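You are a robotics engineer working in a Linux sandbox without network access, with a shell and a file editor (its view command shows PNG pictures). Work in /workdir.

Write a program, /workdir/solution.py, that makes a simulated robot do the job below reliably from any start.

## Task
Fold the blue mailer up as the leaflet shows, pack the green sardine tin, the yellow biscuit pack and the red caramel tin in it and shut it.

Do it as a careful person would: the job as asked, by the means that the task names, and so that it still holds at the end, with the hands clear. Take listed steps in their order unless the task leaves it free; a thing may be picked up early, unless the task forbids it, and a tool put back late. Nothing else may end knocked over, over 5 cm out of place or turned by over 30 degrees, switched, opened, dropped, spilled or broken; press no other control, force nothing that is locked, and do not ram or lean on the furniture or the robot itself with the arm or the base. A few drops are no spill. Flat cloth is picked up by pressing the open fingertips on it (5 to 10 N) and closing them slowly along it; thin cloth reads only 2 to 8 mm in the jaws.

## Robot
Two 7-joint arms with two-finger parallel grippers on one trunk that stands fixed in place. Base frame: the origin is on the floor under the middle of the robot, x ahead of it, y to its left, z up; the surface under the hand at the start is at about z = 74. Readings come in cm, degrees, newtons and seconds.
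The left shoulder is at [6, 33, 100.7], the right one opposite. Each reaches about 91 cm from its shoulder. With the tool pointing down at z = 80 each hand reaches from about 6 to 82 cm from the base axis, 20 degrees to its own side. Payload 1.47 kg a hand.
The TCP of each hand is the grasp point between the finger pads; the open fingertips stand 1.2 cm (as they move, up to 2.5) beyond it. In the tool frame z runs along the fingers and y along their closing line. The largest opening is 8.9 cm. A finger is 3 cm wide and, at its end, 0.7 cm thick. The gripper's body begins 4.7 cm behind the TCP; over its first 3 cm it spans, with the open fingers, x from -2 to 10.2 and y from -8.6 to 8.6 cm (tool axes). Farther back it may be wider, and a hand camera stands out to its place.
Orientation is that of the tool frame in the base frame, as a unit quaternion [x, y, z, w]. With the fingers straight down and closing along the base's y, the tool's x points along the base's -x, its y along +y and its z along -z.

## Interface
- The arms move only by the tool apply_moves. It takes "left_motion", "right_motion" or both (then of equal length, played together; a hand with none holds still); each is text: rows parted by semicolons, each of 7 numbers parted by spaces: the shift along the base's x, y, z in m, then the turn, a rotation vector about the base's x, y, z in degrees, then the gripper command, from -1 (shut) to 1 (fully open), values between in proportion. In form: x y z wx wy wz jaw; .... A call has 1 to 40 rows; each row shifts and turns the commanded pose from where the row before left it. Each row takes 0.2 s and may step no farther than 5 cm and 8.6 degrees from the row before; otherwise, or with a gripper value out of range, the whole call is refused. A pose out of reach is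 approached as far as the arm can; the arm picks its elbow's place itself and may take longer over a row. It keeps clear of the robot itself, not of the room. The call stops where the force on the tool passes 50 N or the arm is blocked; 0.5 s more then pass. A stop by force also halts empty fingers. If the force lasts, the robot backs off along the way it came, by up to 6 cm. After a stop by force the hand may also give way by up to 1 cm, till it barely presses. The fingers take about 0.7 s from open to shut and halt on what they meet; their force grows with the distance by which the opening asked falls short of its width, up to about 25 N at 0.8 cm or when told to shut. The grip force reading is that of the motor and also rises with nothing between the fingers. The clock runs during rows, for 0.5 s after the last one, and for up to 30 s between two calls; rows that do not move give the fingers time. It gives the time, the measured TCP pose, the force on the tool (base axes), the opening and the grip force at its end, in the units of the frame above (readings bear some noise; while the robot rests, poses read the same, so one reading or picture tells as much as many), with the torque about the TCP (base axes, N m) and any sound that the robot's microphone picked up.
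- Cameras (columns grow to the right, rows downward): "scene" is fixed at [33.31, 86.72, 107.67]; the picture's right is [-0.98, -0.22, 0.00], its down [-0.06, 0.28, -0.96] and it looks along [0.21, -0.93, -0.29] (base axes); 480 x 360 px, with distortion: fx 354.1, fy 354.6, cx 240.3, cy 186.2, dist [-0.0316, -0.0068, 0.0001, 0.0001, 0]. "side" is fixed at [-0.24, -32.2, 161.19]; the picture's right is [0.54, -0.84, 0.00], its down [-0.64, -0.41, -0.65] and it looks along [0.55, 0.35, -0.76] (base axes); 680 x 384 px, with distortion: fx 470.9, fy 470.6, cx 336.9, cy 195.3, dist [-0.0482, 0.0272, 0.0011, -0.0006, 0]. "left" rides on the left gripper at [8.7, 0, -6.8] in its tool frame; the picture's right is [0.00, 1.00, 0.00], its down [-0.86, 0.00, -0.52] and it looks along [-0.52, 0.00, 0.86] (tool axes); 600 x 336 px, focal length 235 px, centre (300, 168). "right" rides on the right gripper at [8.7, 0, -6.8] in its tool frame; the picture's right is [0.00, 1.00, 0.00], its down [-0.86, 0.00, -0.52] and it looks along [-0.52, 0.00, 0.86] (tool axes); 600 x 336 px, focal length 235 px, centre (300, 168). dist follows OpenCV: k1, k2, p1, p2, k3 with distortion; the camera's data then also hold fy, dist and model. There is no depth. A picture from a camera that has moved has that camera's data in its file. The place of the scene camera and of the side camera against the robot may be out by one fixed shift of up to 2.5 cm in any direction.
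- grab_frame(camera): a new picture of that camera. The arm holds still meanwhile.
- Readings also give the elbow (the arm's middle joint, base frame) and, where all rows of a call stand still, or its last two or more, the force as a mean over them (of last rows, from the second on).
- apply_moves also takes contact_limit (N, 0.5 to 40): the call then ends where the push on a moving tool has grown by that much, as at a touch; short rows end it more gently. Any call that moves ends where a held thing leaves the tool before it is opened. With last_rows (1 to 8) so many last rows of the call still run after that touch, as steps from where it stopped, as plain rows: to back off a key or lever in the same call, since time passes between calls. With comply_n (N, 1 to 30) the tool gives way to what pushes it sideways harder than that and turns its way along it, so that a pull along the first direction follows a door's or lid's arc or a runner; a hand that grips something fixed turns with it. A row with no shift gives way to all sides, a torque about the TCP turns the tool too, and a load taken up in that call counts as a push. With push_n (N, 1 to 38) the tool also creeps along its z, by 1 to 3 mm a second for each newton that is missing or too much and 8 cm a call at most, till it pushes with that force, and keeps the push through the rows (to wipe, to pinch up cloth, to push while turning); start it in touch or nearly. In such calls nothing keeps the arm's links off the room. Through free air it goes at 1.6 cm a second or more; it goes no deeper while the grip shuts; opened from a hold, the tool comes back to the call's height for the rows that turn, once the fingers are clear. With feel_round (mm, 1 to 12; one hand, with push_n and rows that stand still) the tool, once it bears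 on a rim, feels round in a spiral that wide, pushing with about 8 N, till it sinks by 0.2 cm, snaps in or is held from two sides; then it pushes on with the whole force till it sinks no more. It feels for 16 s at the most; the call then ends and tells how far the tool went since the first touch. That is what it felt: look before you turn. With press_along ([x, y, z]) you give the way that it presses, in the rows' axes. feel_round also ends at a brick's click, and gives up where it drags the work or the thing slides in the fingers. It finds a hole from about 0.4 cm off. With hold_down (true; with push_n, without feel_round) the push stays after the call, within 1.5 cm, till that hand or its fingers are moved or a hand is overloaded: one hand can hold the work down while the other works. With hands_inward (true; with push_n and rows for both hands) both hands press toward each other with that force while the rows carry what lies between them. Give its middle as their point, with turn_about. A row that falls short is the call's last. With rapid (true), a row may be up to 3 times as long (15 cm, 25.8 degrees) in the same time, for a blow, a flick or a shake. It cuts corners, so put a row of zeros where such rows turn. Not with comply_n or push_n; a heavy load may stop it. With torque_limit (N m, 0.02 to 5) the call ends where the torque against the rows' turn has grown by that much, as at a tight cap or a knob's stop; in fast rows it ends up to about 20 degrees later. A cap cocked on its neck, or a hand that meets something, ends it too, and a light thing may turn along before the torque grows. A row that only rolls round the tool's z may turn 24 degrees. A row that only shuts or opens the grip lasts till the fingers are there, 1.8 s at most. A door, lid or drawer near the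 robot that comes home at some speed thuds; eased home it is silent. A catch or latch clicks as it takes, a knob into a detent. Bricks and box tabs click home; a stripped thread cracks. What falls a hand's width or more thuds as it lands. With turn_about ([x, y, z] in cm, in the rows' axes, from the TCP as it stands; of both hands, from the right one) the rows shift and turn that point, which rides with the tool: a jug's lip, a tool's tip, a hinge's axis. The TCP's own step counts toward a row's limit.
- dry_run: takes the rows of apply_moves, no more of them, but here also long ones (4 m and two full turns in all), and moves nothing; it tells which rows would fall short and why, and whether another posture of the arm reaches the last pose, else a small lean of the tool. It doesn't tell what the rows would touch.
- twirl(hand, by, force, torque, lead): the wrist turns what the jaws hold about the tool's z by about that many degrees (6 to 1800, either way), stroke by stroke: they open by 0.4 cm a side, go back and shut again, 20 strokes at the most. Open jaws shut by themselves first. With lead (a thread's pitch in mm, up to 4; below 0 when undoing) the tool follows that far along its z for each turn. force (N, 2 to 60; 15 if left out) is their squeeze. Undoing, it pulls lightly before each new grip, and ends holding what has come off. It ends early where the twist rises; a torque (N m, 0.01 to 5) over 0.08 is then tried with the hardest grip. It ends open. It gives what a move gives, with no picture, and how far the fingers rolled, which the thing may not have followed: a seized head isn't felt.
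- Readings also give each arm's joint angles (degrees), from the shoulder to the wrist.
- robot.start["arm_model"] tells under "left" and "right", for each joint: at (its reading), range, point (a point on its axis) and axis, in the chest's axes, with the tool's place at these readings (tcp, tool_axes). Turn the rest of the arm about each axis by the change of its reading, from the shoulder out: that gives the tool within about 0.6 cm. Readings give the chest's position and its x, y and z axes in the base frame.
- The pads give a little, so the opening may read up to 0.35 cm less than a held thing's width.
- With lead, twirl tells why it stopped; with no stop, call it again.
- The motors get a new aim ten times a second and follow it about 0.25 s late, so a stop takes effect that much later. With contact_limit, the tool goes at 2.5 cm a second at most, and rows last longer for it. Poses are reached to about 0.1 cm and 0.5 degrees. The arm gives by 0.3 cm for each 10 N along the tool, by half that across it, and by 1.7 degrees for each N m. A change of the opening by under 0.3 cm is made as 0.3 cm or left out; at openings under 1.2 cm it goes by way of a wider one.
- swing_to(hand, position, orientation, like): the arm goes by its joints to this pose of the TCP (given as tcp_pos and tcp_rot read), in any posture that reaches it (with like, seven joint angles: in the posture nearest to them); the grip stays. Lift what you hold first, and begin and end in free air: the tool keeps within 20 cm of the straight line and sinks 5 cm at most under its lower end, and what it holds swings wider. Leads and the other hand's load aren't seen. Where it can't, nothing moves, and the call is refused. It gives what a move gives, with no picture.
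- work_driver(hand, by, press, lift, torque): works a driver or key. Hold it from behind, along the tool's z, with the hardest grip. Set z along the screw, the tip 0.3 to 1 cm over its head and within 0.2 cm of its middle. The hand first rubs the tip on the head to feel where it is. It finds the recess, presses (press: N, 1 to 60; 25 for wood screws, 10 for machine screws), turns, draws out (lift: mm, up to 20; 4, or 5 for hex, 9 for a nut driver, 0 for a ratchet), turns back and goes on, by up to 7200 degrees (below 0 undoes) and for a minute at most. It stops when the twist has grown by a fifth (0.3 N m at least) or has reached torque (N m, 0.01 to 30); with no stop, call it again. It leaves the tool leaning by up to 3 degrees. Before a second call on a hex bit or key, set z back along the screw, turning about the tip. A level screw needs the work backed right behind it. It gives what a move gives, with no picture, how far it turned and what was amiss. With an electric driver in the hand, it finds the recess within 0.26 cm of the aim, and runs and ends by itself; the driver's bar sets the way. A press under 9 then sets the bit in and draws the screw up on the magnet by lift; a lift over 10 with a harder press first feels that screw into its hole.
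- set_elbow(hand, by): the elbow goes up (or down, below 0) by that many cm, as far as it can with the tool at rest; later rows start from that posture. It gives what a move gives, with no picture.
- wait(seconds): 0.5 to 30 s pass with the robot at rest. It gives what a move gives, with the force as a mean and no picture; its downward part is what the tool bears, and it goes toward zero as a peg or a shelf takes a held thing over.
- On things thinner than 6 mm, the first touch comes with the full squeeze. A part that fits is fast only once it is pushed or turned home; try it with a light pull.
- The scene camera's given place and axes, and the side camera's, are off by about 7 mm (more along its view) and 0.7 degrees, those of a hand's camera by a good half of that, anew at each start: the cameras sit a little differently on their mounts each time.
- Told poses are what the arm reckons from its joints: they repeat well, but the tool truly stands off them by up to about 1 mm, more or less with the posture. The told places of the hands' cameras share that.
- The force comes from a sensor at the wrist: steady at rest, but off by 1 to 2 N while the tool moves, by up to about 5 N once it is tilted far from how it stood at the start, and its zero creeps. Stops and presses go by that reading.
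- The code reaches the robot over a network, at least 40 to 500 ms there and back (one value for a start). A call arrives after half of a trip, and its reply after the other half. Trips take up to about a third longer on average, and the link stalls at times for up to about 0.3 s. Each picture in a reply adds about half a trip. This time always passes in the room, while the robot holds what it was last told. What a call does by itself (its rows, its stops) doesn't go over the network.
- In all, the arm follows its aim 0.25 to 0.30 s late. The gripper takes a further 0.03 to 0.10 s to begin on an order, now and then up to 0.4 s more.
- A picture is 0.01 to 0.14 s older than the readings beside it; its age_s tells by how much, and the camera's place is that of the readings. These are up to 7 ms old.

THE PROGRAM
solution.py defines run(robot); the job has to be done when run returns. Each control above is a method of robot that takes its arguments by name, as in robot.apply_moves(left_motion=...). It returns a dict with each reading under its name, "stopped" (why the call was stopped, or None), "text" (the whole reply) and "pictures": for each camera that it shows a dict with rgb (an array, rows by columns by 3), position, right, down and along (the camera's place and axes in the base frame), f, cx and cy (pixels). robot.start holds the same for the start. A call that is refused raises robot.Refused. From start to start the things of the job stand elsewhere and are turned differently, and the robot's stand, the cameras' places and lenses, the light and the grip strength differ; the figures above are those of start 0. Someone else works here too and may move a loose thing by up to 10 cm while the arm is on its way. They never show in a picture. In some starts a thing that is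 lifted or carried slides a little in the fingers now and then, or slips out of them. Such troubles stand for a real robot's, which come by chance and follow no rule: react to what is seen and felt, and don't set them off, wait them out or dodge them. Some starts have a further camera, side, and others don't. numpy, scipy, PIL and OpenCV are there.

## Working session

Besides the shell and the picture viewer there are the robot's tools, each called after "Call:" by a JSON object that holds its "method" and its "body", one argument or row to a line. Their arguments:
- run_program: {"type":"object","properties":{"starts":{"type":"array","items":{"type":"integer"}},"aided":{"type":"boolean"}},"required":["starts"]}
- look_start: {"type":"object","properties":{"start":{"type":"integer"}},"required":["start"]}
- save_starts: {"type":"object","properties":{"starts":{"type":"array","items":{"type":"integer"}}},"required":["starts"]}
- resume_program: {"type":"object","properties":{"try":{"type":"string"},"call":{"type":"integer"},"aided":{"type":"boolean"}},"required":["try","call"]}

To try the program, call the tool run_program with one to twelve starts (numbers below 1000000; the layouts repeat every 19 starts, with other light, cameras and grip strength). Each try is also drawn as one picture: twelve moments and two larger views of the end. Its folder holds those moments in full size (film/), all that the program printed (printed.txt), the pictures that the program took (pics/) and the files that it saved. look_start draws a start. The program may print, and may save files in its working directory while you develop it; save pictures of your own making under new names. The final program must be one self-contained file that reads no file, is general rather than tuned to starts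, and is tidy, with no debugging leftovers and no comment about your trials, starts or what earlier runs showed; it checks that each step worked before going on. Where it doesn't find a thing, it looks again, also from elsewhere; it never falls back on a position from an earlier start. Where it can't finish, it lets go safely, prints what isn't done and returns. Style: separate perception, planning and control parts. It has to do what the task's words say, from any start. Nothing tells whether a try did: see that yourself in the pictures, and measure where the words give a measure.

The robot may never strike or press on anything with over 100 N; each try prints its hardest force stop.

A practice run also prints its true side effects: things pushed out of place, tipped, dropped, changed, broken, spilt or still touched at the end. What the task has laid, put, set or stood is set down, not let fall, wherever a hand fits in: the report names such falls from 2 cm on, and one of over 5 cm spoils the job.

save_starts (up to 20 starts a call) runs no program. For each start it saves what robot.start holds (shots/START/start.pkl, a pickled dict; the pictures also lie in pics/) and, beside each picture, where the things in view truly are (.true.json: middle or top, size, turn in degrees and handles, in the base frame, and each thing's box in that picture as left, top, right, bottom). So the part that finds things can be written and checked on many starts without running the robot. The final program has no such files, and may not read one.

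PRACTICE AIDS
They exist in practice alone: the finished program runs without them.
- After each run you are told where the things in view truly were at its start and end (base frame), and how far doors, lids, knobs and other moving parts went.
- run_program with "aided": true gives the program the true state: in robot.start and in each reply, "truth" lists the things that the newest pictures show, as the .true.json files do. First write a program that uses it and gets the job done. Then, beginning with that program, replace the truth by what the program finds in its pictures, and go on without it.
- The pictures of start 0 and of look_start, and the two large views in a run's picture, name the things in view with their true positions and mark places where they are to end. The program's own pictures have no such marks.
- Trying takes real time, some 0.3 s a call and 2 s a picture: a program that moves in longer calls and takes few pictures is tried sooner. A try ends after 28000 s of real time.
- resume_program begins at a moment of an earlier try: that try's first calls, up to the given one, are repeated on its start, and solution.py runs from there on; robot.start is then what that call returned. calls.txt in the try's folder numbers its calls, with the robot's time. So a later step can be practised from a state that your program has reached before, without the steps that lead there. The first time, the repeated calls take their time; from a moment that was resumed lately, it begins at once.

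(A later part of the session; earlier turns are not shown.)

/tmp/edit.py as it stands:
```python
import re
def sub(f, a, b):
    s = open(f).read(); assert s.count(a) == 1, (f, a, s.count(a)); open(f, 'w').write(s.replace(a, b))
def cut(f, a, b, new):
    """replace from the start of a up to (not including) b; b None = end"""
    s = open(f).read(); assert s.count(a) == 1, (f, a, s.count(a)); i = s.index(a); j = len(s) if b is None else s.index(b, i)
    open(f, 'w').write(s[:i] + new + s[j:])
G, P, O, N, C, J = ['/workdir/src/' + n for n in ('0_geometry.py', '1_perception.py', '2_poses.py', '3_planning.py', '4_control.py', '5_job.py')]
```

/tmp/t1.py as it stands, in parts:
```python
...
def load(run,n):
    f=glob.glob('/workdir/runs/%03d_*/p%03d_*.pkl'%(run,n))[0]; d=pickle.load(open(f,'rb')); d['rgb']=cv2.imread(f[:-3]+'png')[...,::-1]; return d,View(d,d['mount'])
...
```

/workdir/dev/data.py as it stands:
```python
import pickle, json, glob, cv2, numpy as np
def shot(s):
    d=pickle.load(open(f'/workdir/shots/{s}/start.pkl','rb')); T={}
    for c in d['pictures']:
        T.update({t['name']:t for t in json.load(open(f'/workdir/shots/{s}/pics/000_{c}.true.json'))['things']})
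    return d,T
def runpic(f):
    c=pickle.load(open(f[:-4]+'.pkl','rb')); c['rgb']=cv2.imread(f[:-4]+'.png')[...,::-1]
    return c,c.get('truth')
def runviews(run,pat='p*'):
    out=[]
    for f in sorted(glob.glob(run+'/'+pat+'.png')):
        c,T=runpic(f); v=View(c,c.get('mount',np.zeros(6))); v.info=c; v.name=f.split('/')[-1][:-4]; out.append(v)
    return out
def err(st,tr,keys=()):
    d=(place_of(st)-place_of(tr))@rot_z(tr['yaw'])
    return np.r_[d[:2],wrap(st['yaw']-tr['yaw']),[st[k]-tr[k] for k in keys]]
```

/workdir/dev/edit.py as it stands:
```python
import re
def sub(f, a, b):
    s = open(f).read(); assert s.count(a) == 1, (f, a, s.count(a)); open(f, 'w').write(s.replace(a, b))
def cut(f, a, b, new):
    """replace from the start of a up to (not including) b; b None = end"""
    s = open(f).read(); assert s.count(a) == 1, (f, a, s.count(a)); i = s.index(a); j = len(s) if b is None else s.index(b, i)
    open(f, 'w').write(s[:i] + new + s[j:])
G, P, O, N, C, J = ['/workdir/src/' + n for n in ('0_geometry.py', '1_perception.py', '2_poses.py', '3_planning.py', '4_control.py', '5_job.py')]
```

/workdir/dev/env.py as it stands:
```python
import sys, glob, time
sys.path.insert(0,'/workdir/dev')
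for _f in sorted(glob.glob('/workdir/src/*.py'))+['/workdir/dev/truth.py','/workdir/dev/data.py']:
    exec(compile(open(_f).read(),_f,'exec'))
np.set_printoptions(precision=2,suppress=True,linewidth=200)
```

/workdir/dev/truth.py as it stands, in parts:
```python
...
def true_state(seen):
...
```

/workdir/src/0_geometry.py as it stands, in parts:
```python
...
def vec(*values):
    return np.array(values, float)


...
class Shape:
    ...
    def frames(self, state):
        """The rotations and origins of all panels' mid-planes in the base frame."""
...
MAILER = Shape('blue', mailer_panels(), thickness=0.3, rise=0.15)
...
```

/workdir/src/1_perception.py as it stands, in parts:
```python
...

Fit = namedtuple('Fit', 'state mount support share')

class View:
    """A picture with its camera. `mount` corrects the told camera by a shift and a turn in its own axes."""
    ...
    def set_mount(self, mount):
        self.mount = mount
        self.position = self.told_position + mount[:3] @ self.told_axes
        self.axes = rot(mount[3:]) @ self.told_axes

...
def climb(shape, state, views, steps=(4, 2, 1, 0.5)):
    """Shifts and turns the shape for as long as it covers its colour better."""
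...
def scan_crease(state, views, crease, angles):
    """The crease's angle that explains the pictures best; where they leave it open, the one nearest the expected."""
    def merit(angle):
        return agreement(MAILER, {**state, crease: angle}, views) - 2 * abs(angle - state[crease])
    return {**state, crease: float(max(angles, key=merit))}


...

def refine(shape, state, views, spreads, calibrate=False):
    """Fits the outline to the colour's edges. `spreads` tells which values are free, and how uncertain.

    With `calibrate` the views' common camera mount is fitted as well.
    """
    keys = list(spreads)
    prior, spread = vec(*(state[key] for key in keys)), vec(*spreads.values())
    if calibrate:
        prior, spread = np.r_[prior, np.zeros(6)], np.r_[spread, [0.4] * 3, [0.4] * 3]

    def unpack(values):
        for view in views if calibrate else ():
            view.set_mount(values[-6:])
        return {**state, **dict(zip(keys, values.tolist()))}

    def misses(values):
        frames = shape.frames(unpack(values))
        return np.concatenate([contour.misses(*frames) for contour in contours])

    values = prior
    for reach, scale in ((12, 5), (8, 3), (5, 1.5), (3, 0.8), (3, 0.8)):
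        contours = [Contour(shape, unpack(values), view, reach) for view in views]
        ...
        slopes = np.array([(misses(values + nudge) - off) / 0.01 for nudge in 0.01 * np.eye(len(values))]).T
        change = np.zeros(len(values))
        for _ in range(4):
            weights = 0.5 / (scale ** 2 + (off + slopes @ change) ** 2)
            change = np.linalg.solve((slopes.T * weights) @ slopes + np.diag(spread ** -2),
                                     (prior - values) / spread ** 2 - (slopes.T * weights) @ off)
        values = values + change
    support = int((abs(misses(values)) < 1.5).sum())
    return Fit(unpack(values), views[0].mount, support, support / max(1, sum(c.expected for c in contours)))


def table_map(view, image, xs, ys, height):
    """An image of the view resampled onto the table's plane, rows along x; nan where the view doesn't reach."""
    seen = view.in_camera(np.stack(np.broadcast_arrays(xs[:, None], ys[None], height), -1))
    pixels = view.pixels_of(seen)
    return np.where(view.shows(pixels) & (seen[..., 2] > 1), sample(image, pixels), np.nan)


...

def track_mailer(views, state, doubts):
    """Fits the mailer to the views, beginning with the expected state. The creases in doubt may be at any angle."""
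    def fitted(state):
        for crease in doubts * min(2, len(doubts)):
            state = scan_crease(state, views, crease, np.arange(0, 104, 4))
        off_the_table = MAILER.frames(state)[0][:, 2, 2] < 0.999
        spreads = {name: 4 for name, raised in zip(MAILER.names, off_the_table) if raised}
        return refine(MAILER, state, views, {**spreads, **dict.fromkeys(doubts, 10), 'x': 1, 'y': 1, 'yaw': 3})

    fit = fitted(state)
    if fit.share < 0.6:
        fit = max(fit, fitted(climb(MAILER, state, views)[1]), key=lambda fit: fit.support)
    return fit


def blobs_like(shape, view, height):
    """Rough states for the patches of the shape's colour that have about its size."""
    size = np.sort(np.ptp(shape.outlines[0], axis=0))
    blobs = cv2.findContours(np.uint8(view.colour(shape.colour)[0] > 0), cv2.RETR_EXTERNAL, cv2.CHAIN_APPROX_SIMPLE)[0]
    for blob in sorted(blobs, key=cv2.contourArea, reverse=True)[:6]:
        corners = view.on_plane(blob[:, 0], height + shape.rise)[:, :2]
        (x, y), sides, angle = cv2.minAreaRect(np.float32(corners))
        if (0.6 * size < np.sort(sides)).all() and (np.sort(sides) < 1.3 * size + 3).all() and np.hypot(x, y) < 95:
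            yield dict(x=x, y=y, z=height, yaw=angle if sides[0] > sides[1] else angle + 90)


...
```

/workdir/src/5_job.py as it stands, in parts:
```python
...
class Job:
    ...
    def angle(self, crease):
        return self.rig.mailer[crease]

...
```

```bash
cd /workdir; ./V 068_start1 20 160 150 | grep -E "bring|station|fit.*n2[0-9][0-9]" | grep -vE "q\[" | cut -c1-110 | head -40; echo; for r in runs/068_*; do echo -n "$(basename $r): "; grep -E "station" $r/log.txt | head -3 | sed -E 's/ +station //; s/ [0-9.]+s$//' | tr '\n' ';'; grep "cal " $r/log.txt | sed -E 's/.*mount \([^)]*\)//' | tr '\n' ' '; echo; done
```

```text
 fit#21 0.88 n245 err(-.14,.13) 0.2 (0.1s)
 station (42.8,20.0,-116.7) -> (41.0,31.0,-79.0) 0.3s
#24 bring_ l:(14.6,.0,1.5) f(1,0,0)
#25 bring_ l:(14.6,.1,.4) f(0,0,1) | !! r7 TOUCH
#26 bring_ l:(21.1,-14.8,.3) f(3,5,14) | box(41.9,30.3,74.2) y-88 t0 
#27 bring_ l:(21.0,-14.8,.2) f(2,4,15)
#28 bring_ l:(14.6,-.1,4.7) f(0,0,0) | !! r3 LEFT
#29 bring_ l:(14.7,.4,13.0) f(0,0,-1)
 fit#31 0.90 n248 err(-.12,.13) 0.1 (0.1s)
 station (41.9,30.4,-87.7) -> (41.0,31.0,-79.0) 0.2s
#34 bring_ l:(14.6,-.0,1.5) f(0,1,0)
#35 bring_ l:(14.6,-.0,.3) f(0,0,1) | !! r6 TOUCH
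#36 bring_ l:(15.1,-2.3,.3) f(-1,4,16) | box(41.6,30.8,74.1) y-82 t0 
#37 bring_ l:(14.6,-.1,4.7) f(0,0,0) | !! r3 LEFT
#38 bring_ l:(14.6,.4,13.0) f(0,0,0)
 fit#40 0.87 n241 err(-.10,.06) -0.0 (0.1s)
 fit#47 0.78 n219 err(-.10,.04) -0.1 (0.1s)
 station (41.3,30.7,-82.1) -> (43.0,31.0,-104.0) 0.2s

068_start1: (34.2,29.3,-94.7) -> (39.0,34.0,-79.0);(37.7,33.0,-85.1) -> (39.0,34.0,-79.0);(37.6,33.5,-84.1) -> (39.0,34.0,-79.0); (.07,.02,.00)  (-.00,-.01,.00) 
068_start10: (42.0,24.0,-114.2) -> (41.0,28.0,-79.0);(42.0,27.9,-85.1) -> (41.0,28.0,-79.0);(41.4,27.7,-81.0) -> (43.0,31.0,-104.0); (-.10,.10,.00)  (-.15,.02,.00) 
068_start11: (43.6,17.8,-114.4) -> (43.0,28.0,-79.0);(43.9,26.9,-85.3) -> (43.0,31.0,-104.0);(43.6,31.3,-104.1) -> (44.0,30.0,-99.0); (-.05,.06,.00)  (.06,-.01,.00) 
068_start12: (49.9,24.8,-58.8) -> (43.0,28.0,-79.0);(44.8,27.4,-73.4) -> (43.0,31.0,-104.0);(43.3,31.3,-103.7) -> (44.0,30.0,-99.0); (.03,.03,.00)  (-.02,.14,.00) 
068_start13: (39.9,15.7,-86.0) -> (43.0,28.0,-79.0);(42.1,26.4,-82.7) -> (43.0,31.0,-104.0);(43.4,31.1,-104.1) -> (44.0,30.0,-99.0); (-.00,.01,.00)  (.07,.01,.00) 
068_start14: (41.9,27.1,-110.3) -> (43.0,28.0,-79.0);(42.7,27.7,-85.9) -> (43.0,31.0,-104.0);(43.3,31.0,-104.5) -> (44.0,30.0,-99.0); (-.04,.01,.00)  (-.03,-.10,.00) 
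068_start15: (42.5,24.5,-64.0) -> (41.0,28.0,-79.0);(40.8,27.5,-77.3) -> (43.0,31.0,-104.0);(43.4,31.0,-104.0) -> (44.0,30.0,-99.0); (-.05,.01,.00)  (-.00,-.17,.00) 
068_start16: (40.2,12.3,-121.6) -> (39.0,34.0,-79.0);(40.8,32.4,-85.5) -> (39.0,34.0,-79.0);(39.7,33.8,-80.2) -> (43.0,31.0,-104.0); (-.02,-.11,.00)  (-.06,-.35,.00) 
068_start17: (51.9,26.5,-111.9) -> (43.0,28.0,-79.0);(45.8,28.3,-81.3) -> (43.0,31.0,-104.0);(43.5,31.3,-103.9) -> (44.0,30.0,-99.0); (-.05,-.02,.00)  (.14,-.13,.00) 
068_start18: (42.8,20.0,-116.7) -> (41.0,31.0,-79.0);(41.9,30.4,-87.7) -> (41.0,31.0,-79.0);(41.3,30.7,-82.1) -> (43.0,31.0,-104.0); (.13,-.02,.00)  (.04,.11,.00) 
068_start4: (45.2,1.8,-125.2) -> (41.0,28.0,-79.0);(43.9,26.6,-90.0) -> (41.0,28.0,-79.0);(42.3,27.8,-79.9) -> (43.0,31.0,-104.0); (.03,.01,.00)  (.06,.25,.00) 
068_start9: (44.0,10.9,-109.8) -> (43.0,28.0,-79.0);(43.6,26.4,-84.7) -> (43.0,31.0,-104.0);(43.3,31.3,-103.9) -> (44.0,30.0,-99.0); (-.07,-.06,.00)  (-.03,-.05,.00) 
```

```bash
cd /workdir; cat > dev/errs.py <<'EOF'
exec(open('/workdir/dev/env.py').read())
import os
for run in sorted(glob.glob('/workdir/runs/%s_*' % sys.argv[1])):
    E = {'left': [], 'right': []}
    for f in sorted(glob.glob(run + '/t[0-9]*.pkl')):
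        n = int(os.path.basename(f)[1:-4]); state, doubts, nv, out = pickle.load(open(f,'rb'))
        p = glob.glob(f'{run}/p{n:03d}_*.pkl')
        if not p: continue
        d = pickle.load(open(p[0],'rb')); tr = true_state({k: d['truth'][k] for k in d['fresh']})
        cam = p[0].split('_')[-1][:-4]
        if 'x' in tr and d['by'].startswith('look:') and cam in E: E[cam].append(err(out, tr))
    print(os.path.basename(run), ' '.join('%s mean%s max%s' % (c[0], np.mean(e,0), abs(np.array(e)).max(0)) for c, e in E.items() if e))
EOF
python3 dev/errs.py 068
```

```text
068_start1 l mean[-0.13  0.11  0.13] max[0.19 0.29 0.45] r mean[-0.03  0.02  0.09] max[0.2  0.12 0.39]
068_start10 l mean[-0.06 -0.05  0.18] max[0.13 0.77 2.29] r mean[ 0.   -0.1   0.01] max[0.2  0.22 0.47]
068_start11 l mean[-0.   -0.03 -0.07] max[0.04 0.13 0.37] r mean[0.02 0.12 0.  ] max[0.08 0.24 0.45]
068_start12 l mean[0.03 0.08 0.04] max[0.1  0.2  0.27] r mean[-0.09 -0.01  0.11] max[0.13 0.1  0.31]
068_start13 l mean[ 0.01  0.01 -0.06] max[0.09 0.13 0.44] r mean[-0.05  0.08  0.03] max[0.11 0.2  0.23]
068_start14 l mean[ 0.   -0.03  0.  ] max[0.05 0.14 0.33] r mean[ 0.09  0.   -0.33] max[0.19 0.11 0.58]
068_start15 l mean[0.01 0.04 0.18] max[0.06 0.78 2.36] r mean[ 0.15  0.06 -0.12] max[0.2  0.21 0.67]
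068_start16 l mean[0.08 0.   0.04] max[0.11 0.05 0.22] r mean[ 0.38  0.04 -0.06] max[0.5  0.15 0.3 ]
068_start17 l mean[ 0.07 -0.01 -0.02] max[0.12 0.12 0.25] r mean[0.07 0.18 0.07] max[0.16 0.34 0.53]
068_start18 l mean[-0.06  0.13 -0.04] max[0.15 0.29 0.25] r mean[-0.1   0.05 -0.04] max[0.15 0.17 0.31]
068_start4 l mean[0.   0.12 0.11] max[0.09 0.81 2.13] r mean[-0.31  0.01  0.04] max[0.39 0.17 0.41]
068_start9 l mean[0.12 0.01 0.01] max[0.19 0.15 0.36] r mean[ 0.07  0.04 -0.08] max[0.12 0.18 0.45]
```

```bash
cd /workdir; sed -i 's#f=$(ls -d /workdir/runs/$1\* | tail -1)/log.txt#f=/workdir/runs/$1/log.txt#' V; sed -i "s#ls -d /workdir/runs/\$2_\*#ls -d /workdir/runs/\$2#; s#ls -d runs/\$2_\*#ls -d runs/\$2#; s#runs/\$2_\*/log.txt#runs/\$2/log.txt#" B; cat B; ./V 068_start1 20 135 150 | grep -E "bring|station|fit.*n2[0-9][0-9]" | grep -E "box|station|fit|,\.[0-4]\) f" | cut -c1-110 | head -30; for s in 10 15 4; do grep -B3 -E "err\([-.0-9]*,-?\.[5-9][0-9]\) -?[12]\." runs/068_start$s/log.txt | cut -c1-170; done
```

```text
#!/bin/bash
# B [until] [run step] : development build
cd /workdir
R=None; [ -n "$2" ] && R="('$(ls -d /workdir/runs/$2)', '$3')"
{ cat src/*.py dev/truth.py dev/harness.py; [ -f dev/extra.py ] && cat dev/extra.py; echo "UNTIL = '$1'"; echo "RESUME = $R"; } > solution.py
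python3 -c "import ast;ast.parse(open('/workdir/solution.py').read())"
[ -n "$2" ] && { ls -d runs/$2; grep "==== $3" runs/$2/log.txt; }
true
 fit#21 0.89 n249 err(-.12,.11) 0.2 (0.1s)
 station (34.2,29.3,-94.7) -> (39.0,34.0,-79.0) 2.0s
#25 bring_ l:(14.6,.0,.3) f(0,-1,2) | !! r7 TOUCH
#26 bring_ l:(19.2,.5,.2) f(-1,-2,11) | box(37.6,32.8,74.2) y-85 t0 
 fit#30 0.90 n253 err(-.18,.09) 0.2 (0.0s)
 station (37.7,33.0,-85.1) -> (39.0,34.0,-79.0) 1.5s
#34 bring_ l:(14.6,.1,.3) f(0,0,2) | !! r7 TOUCH
#35 bring_ l:(15.5,.1,.2) f(0,-1,11) | box(37.9,33.1,74.1) y-84 t0 
 fit#38 0.90 n251 err(-.16,.07) 0.1 (0.1s)
 fit#45 0.78 n218 err(-.02,.01) 0.0 (0.1s)
 fit#72 0.73 n291 err(-.10,-.02) -0.1 (0.1s)
 fit#74 0.78 n219 err(-.16,.08) 0.1 F 10/10 lo 0/0 li -0/-0 (0.6s)
 fit#76 0.90 n253 err(.00,.02) -0.1 F 10/10 ro 0/0 ri 0/0 (0.5s)
 fit#78 0.78 n217 err(-.19,.08) 0.1 (0.0s)
 station (37.6,33.5,-84.1) -> (39.0,34.0,-79.0) 1.4s
#82 bring_ l:(14.6,.1,.3) f(0,0,2) | !! r7 TOUCH
#83 bring_ l:(15.0,.3,.3) f(2,-2,11)
 fit#86 0.90 n250 err(-.18,.07) 0.3 (0.1s)
 station (37.8,33.5,-83.7) -> (39.0,34.0,-79.0) 1.5s
#90 bring_ l:(14.6,.0,.3) f(0,0,1) | !! r7 TOUCH
#91 bring_ l:(15.1,.2,.3) f(2,-2,11) | box(37.8,33.3,74.2) y-84 t0 
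 fit#94 0.90 n252 err(-.16,.08) 0.2 (0.0s)
 fit#101 0.78 n218 err(-.01,.01) 0.0 (0.0s)
 fit#116 0.73 n293 err(-.09,-.04) -0.0 (0.1s)
 fit#118 0.78 n218 err(-.17,.04) 0.1 F 11/10 lo 0/-0 li -0/-0 (0.4s)
 fit#120 0.91 n252 err(-.02,-.03) -0.0 F 10/10 ro 0/-0 ri 0/0 (0.3s)
 fit#122 0.78 n219 err(-.15,.05) 0.1 (0.1s)
 station (37.4,33.7,-83.6) -> (39.0,34.0,-79.0) 1.5s
#126 bring_ l:(14.6,.1,.3) f(0,0,1) | !! r7 TOUCH
#127 bring_ l:(14.9,.5,.2) f(3,-2,12) | box(38.0,33.6,74.2) y-82 t0 
#118 fold_back_wall:1570 l:(23.9,8.8,16.4) f(0,-0,0) w1.60 r:f(1,-3,26) |  
#119 fold_back_wall:1571 l:(25.8,-10.1,21.9) f(0,-0,0) w1.60 r:f(1,-3,25) | B=78 
#120 look:1380 l:(22.0,-8.0,24.7) f(-0,-0,0) q[-34,-38,1,143,1,76,141] r:f(1,-3,24) |  
   fit#121 accept:1371 share 0.43 n79 err(-.05,.77) 2.3 B 94/78 (0.2s)
#103 fold_back_wall:1570 l:(23.8,8.9,16.5) f(-0,0,1) w1.60 r:f(0,-3,25) |  
#104 fold_back_wall:1571 l:(25.8,-10.0,21.9) f(0,0,1) w1.60 r:f(0,-3,25) | B=78 
#105 look:1380 l:(22.0,-8.0,24.7) f(-0,-0,-0) q[-34,-43,1,146,1,78,144] r:f(0,-3,25) |  
   fit#106 accept:1371 share 0.43 n82 err(.02,.78) 2.4 B 93/78 (0.3s)
#109 fold_back_wall:1570 l:(24.0,8.9,16.5) f(-4,2,2) w1.56 r:f(1,-3,25) |  
#110 fold_back_wall:1571 l:(26.1,-10.0,22.0) f(-4,2,2) w1.56 r:f(0,-3,24) | B=79 
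#111 look:1380 l:(22.0,-8.0,24.7) f(-1,0,-0) q[-33,-38,1,142,0,76,144] r:f(0,-3,25) |  
   fit#112 accept:1371 share 0.41 n80 err(-.04,.81) 2.1 B 97/79 (0.2s)
```

```bash
cd /workdir; cat > /tmp/td.py <<'EOF'
exec(open('/workdir/dev/env.py').read())
xs, ys = np.arange(15., 100, .25), np.arange(-55., 75, .25)
tiles = []
for run in sys.argv[1:]:
    vs = [v for v in runviews('/workdir/runs/' + run, 'p0[01]*')]
    acc = []
    for v in vs:
        acc.append(np.dstack([table_map(v, np.ascontiguousarray(v.rgb[..., c]), xs, ys, 74.) for c in range(3)]))
    img = np.nan_to_num(np.nanmedian(acc, 0)); img = np.ascontiguousarray(np.uint8(255 * (img / 255) ** .7)[::-1, ::-1, ::-1])
    for x in range(20, 100, 10):
        r = int((xs[-1] - x) * 4); cv2.line(img, (0, r), (12, r), (0, 0, 255), 1); cv2.putText(img, str(x), (14, r + 4), 0, .35, (0, 0, 255))
    r = int((xs[-1] - 75) * 4); cv2.line(img, (0, r), (520, r), (0, 255, 0), 1)
    cv2.putText(img, run, (200, 335), 0, .5, (0, 0, 255)); tiles.append(img)
cv2.imwrite('/tmp/a.png', np.vstack([np.hstack(tiles[i:i + 3]) for i in range(0, len(tiles), 3)]))
EOF
python3 /tmp/td.py 068_start1 067_start2 068_start16 068_start10 068_start18 067_start6 2>/dev/null
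```

```text
(no output)
```

View /tmp/a.png

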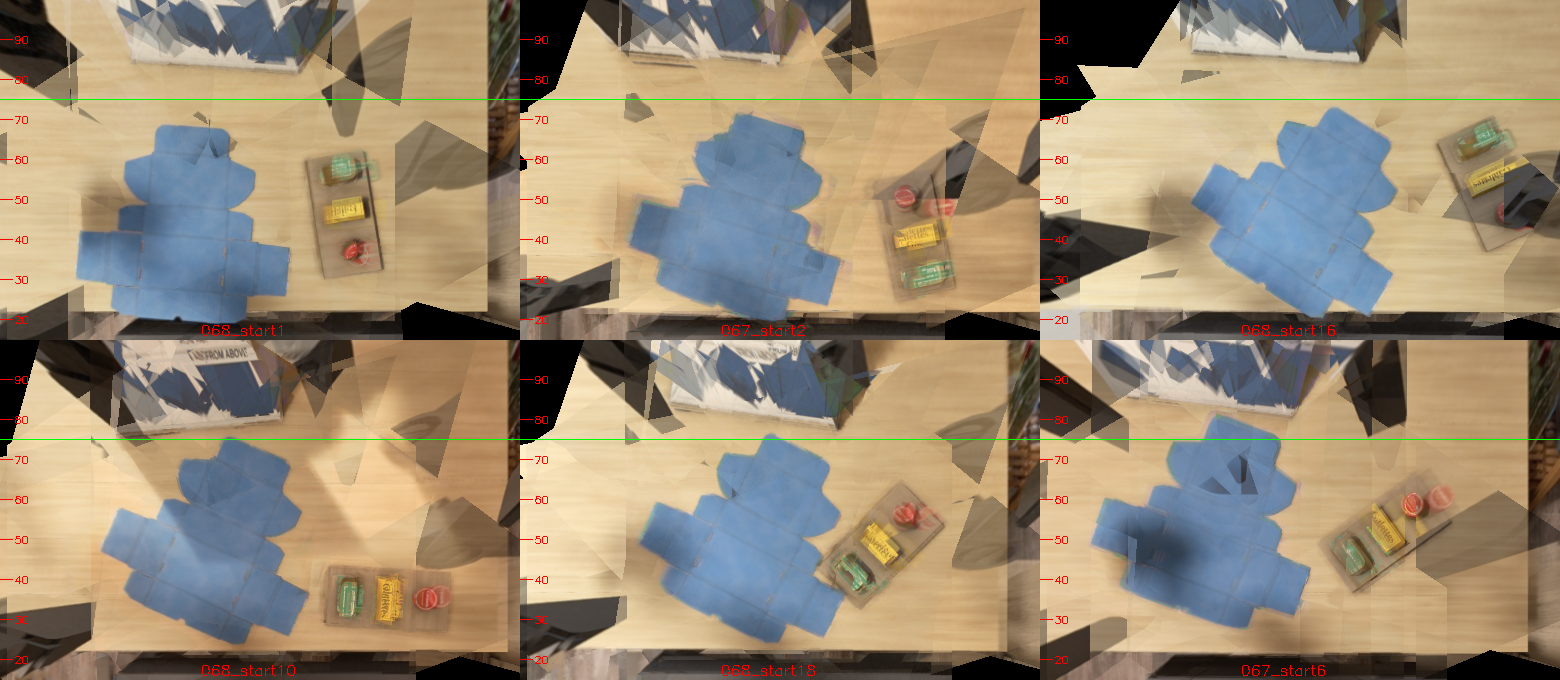

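```bash
cd /workdir; cp -r src /tmp/src_068; cat > /tmp/e3.py <<'EOF'
exec(open('/workdir/dev/edit.py').read())
sub(P, "Fit = namedtuple('Fit', 'state mount support share')", "Fit = namedtuple('Fit', 'state support share')")
sub(P, '''def refine(shape, state, views, spreads, calibrate=False):
    """Fits the outline to the colour's edges. `spreads` tells which values are free, and how uncertain.

    With `calibrate` the views' common camera mount is fitted as well.
    """
    keys = list(spreads)
    prior, spread = vec(*(state[key] for key in keys)), vec(*spreads.values())
    if calibrate:
        prior, spread = np.r_[prior, np.zeros(6)], np.r_[spread, [0.4] * 3, [0.4] * 3]

    def unpack(values):
        for view in views if calibrate else ():
            view.set_mount(values[-6:])
        return''', '''def refine(shape, state, views, spreads, cameras=()):
    """Fits the outline to the colour's edges. `spreads` tells which values are free, and how uncertain.

    `cameras` holds groups of the views, for each of which a common mount is fitted and set as well.
    """
    keys = list(spreads)
    prior = vec(*(state[key] for key in keys), *[0] * 6 * len(cameras))
    spread = vec(*spreads.values(), *[0.4] * 6 * len(cameras))

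    def unpack(values):
        for group, mount in zip(cameras, values[len(keys):].reshape(-1, 6)):
            for view in group:
                view.set_mount(mount)
        return''')
sub(P, "Fit(unpack(values), views[0].mount, support,", "Fit(unpack(values), support,")
cut(P, "def track_mailer(views, state, doubts):", "def blobs_like(", '''def track_mailer(views, state, doubts):
    """Fits the mailer to the views, beginning with the expected state. The creases in doubt may be at any angle."""
    def fitted(state):
        off_the_table = MAILER.frames(state)[0][:, 2, 2] < 0.999
        spreads = {name: 4 for name, raised in zip(MAILER.names, off_the_table) if raised}
        return refine(MAILER, state, views, {**spreads, **dict.fromkeys(doubts, 10), 'x': 1, 'y': 1, 'yaw': 3})

    def scanned(state):
        for crease in doubts * min(2, len(doubts)):
            state = scan_crease(state, views, crease, np.arange(0, 104, 4))
        return state

    fits = [fitted(scanned(state))]
    if doubts and fits[0].share < 0.6:
        fits.append(fitted(state))
    if max(fit.share for fit in fits) < 0.6:
        fits.append(fitted(scanned(climb(MAILER, state, views)[1])))
    return max(fits, key=lambda fit: fit.support)


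''')
s = open(P).read().rstrip('\n') + '''


def find_bare_depth(views, state, known):
    """The x up to which the table is bare wood, from a known x on, across the stretch that the mailer works in."""
    xs, ys = np.arange(known, known + 12, 0.5), np.arange(5.0, 55)
    bare = np.zeros((len(xs), len(ys)), bool)
    for view in views:
        red, _, blue = cv2.split(view.rgb)
        warmth = (red - blue) / (red + blue + 12)
        around = table_map(view, warmth, np.arange(known - 40, known), ys, state['z'])
        if (around > 0.05).sum() > 50:
            bare |= table_map(view, warmth, xs, ys, state['z']) > 0.7 * np.median(around[around > 0.05])
    return next((x for x, row in zip(xs, bare) if (~row).sum() > 2), xs[-1])


'''
open(P, 'w').write(s)
EOF
python3 /tmp/e3.py; cat > /tmp/t8.py <<'EOF'
exec(open('/workdir/dev/env.py').read())
import os
EDGES=pickle.load(open('/workdir/dev/edges.pkl','rb'))
for run in sys.argv[1:]:
    run = '/workdir/runs/' + run
    vs = [v for v in runviews(run, 'p0[01]*') if v.info['by'].startswith(('calibrate', 'survey'))]
    L, R = [[v for v in vs if v.name.endswith(c)] for c in ('left', 'right')]
    ck = pickle.load(open(run + '/ck_fold_front_wall.pkl', 'rb'))
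    fit = refine(MAILER, ck['mailer'], L + R, dict(x=2, y=2, yaw=5), [L, R])
    M = dict(left=L[0].mount, right=R[0].mount)
    E = {'left': [], 'right': []}
    for f in sorted(glob.glob(run + '/t[0-9]*.pkl'))[:22]:
        n = int(os.path.basename(f)[1:-4]); state, doubts, nv, out = pickle.load(open(f,'rb'))
        p = glob.glob(f'{run}/p{n:03d}_*.pkl')
        if not p or nv > 1: continue
        d = pickle.load(open(p[0],'rb')); tr = true_state({k: d['truth'][k] for k in d['fresh']}); cam = p[0].split('_')[-1][:-4]
        if 'x' in tr and d['by'].startswith('look:') and cam in E:
            f2 = track_mailer([View(runpic(p[0])[0], M[cam])], state, doubts)
            if abs(err(out, tr)[2]) > 1.5: print('   outlier now', err(f2.state, tr), f2.share)
            else: E[cam].append(np.r_[err(out, tr)[:2], err(f2.state, tr)[:2]])
    e = EDGES[int(run.split('start')[1]) % 19]
    print(os.path.basename(run), len(L), len(R), '%.2f' % fit.share, ' '.join('%s %s' % (c[0], np.mean(e,0)) for c, e in E.items() if e), 'far', round(ck['site'][1],1), find_bare_depth(L + R, fit.state, ck['site'][1]).round(1), flush=True)
EOF
export OMP_NUM_THREADS=1; python3 /tmp/t8.py 068_start{1,4,9,10,11,12,13,14,15,16} > /tmp/o1 2>&1 & python3 /tmp/t8.py 068_start{17,18} 067_start{2,3,5,6,7,8} 065_start0 > /tmp/o2 2>&1; wait; cat /tmp/o1 /tmp/o2
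```

```text
068_start1 4 4 0.88 l [-0.16  0.08 -0.17  0.03] r [-0.01 -0.   -0.01  0.04] far 75.2 83.2
   outlier now [-0.08  0.06  0.15] 0.6304347826086957
068_start4 4 4 0.83 l [-0.    0.04 -0.05  0.07] r [-0.3  -0.03 -0.27 -0.01] far 77.9 78.9
068_start9 4 4 0.86 l [ 0.11 -0.    0.11 -0.01] r [ 0.08  0.02  0.05 -0.01] far 79.8 86.2
   outlier now [-0.07 -0.12  0.01] 0.6388888888888888
068_start10 4 4 0.86 l [-0.05 -0.15 -0.05 -0.18] r [ 0.02 -0.14  0.03 -0.13] far 76.6 81.6
068_start11 4 4 0.86 l [-0.   -0.05  0.02  0.02] r [ 0.02  0.11 -0.02  0.03] far 80.0 89.5
068_start12 4 4 0.88 l [0.02 0.06 0.   0.04] r [-0.08 -0.03 -0.07 -0.02] far 83.4 87.4
068_start13 4 4 0.86 l [-0.   -0.   -0.    0.03] r [-0.04  0.07 -0.06  0.03] far 79.8 84.8
068_start14 4 4 0.88 l [-0.   -0.06 -0.01 -0.1 ] r [ 0.1  -0.01  0.11 -0.05] far 80.0 86.5
   outlier now [-0.01 -0.08  0.15] 0.6578947368421053
068_start15 4 4 0.84 l [ 0.   -0.05  0.02 -0.05] r [ 0.16  0.02  0.15 -0.01] far 76.8 80.3
068_start16 4 4 0.85 l [ 0.09  0.01  0.1  -0.  ] r [0.37 0.05 0.37 0.02] far 75.0 85.0
068_start17 4 4 0.89 l [ 0.07 -0.03  0.1   0.09] r [0.08 0.15 0.06 0.01] far 86.9 86.9
068_start18 4 4 0.86 l [-0.06  0.11 -0.11  0.03] r [-0.1   0.03 -0.09  0.11] far 76.8 81.3
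067_start2 4 4 0.87 l [ 0.01 -0.16 -0.01 -0.18] r [-0.12 -0.17 -0.11 -0.07] far 74.8 84.8
067_start3 4 4 0.86 l [ 0.01 -0.04  0.03  0.03] r [0.05 0.14 0.04 0.05] far 80.0 91.5
   outlier now [ -12.47   -2.11 -168.6 ] 0.18930041152263374
067_start5 4 4 0.86 l [-0.01  0.05 -0.03 -0.01] r [-0.12  0.01 -0.11  0.1 ] far 80.0 83.5
067_start6 4 4 0.88 l [-0.03 -0.1   0.   -0.03] r [ 0.17  0.03  0.16 -0.12] far 80.2 82.2
067_start7 4 4 0.87 l [-0.08 -0.03 -0.08 -0.07] r [-0.14  0.01 -0.13 -0.03] far 90.0 94.0
067_start8 4 4 0.87 l [-0.09  0.1  -0.12  0.03] r [-0.13 -0.02 -0.16  0.08] far 85.0 89.5
Traceback (most recent call last):
  File "/tmp/t8.py", line 8, in <module>
    ck = pickle.load(open(run + '/ck_fold_front_wall.pkl', 'rb'))
                     ~~~~^^^^^^^^^^^^^^^^^^^^^^^^^^^^^^^^^^^^^^^
FileNotFoundError: [Errno 2] No such file or directory: '/workdir/runs/065_start0/ck_fold_front_wall.pkl'
```

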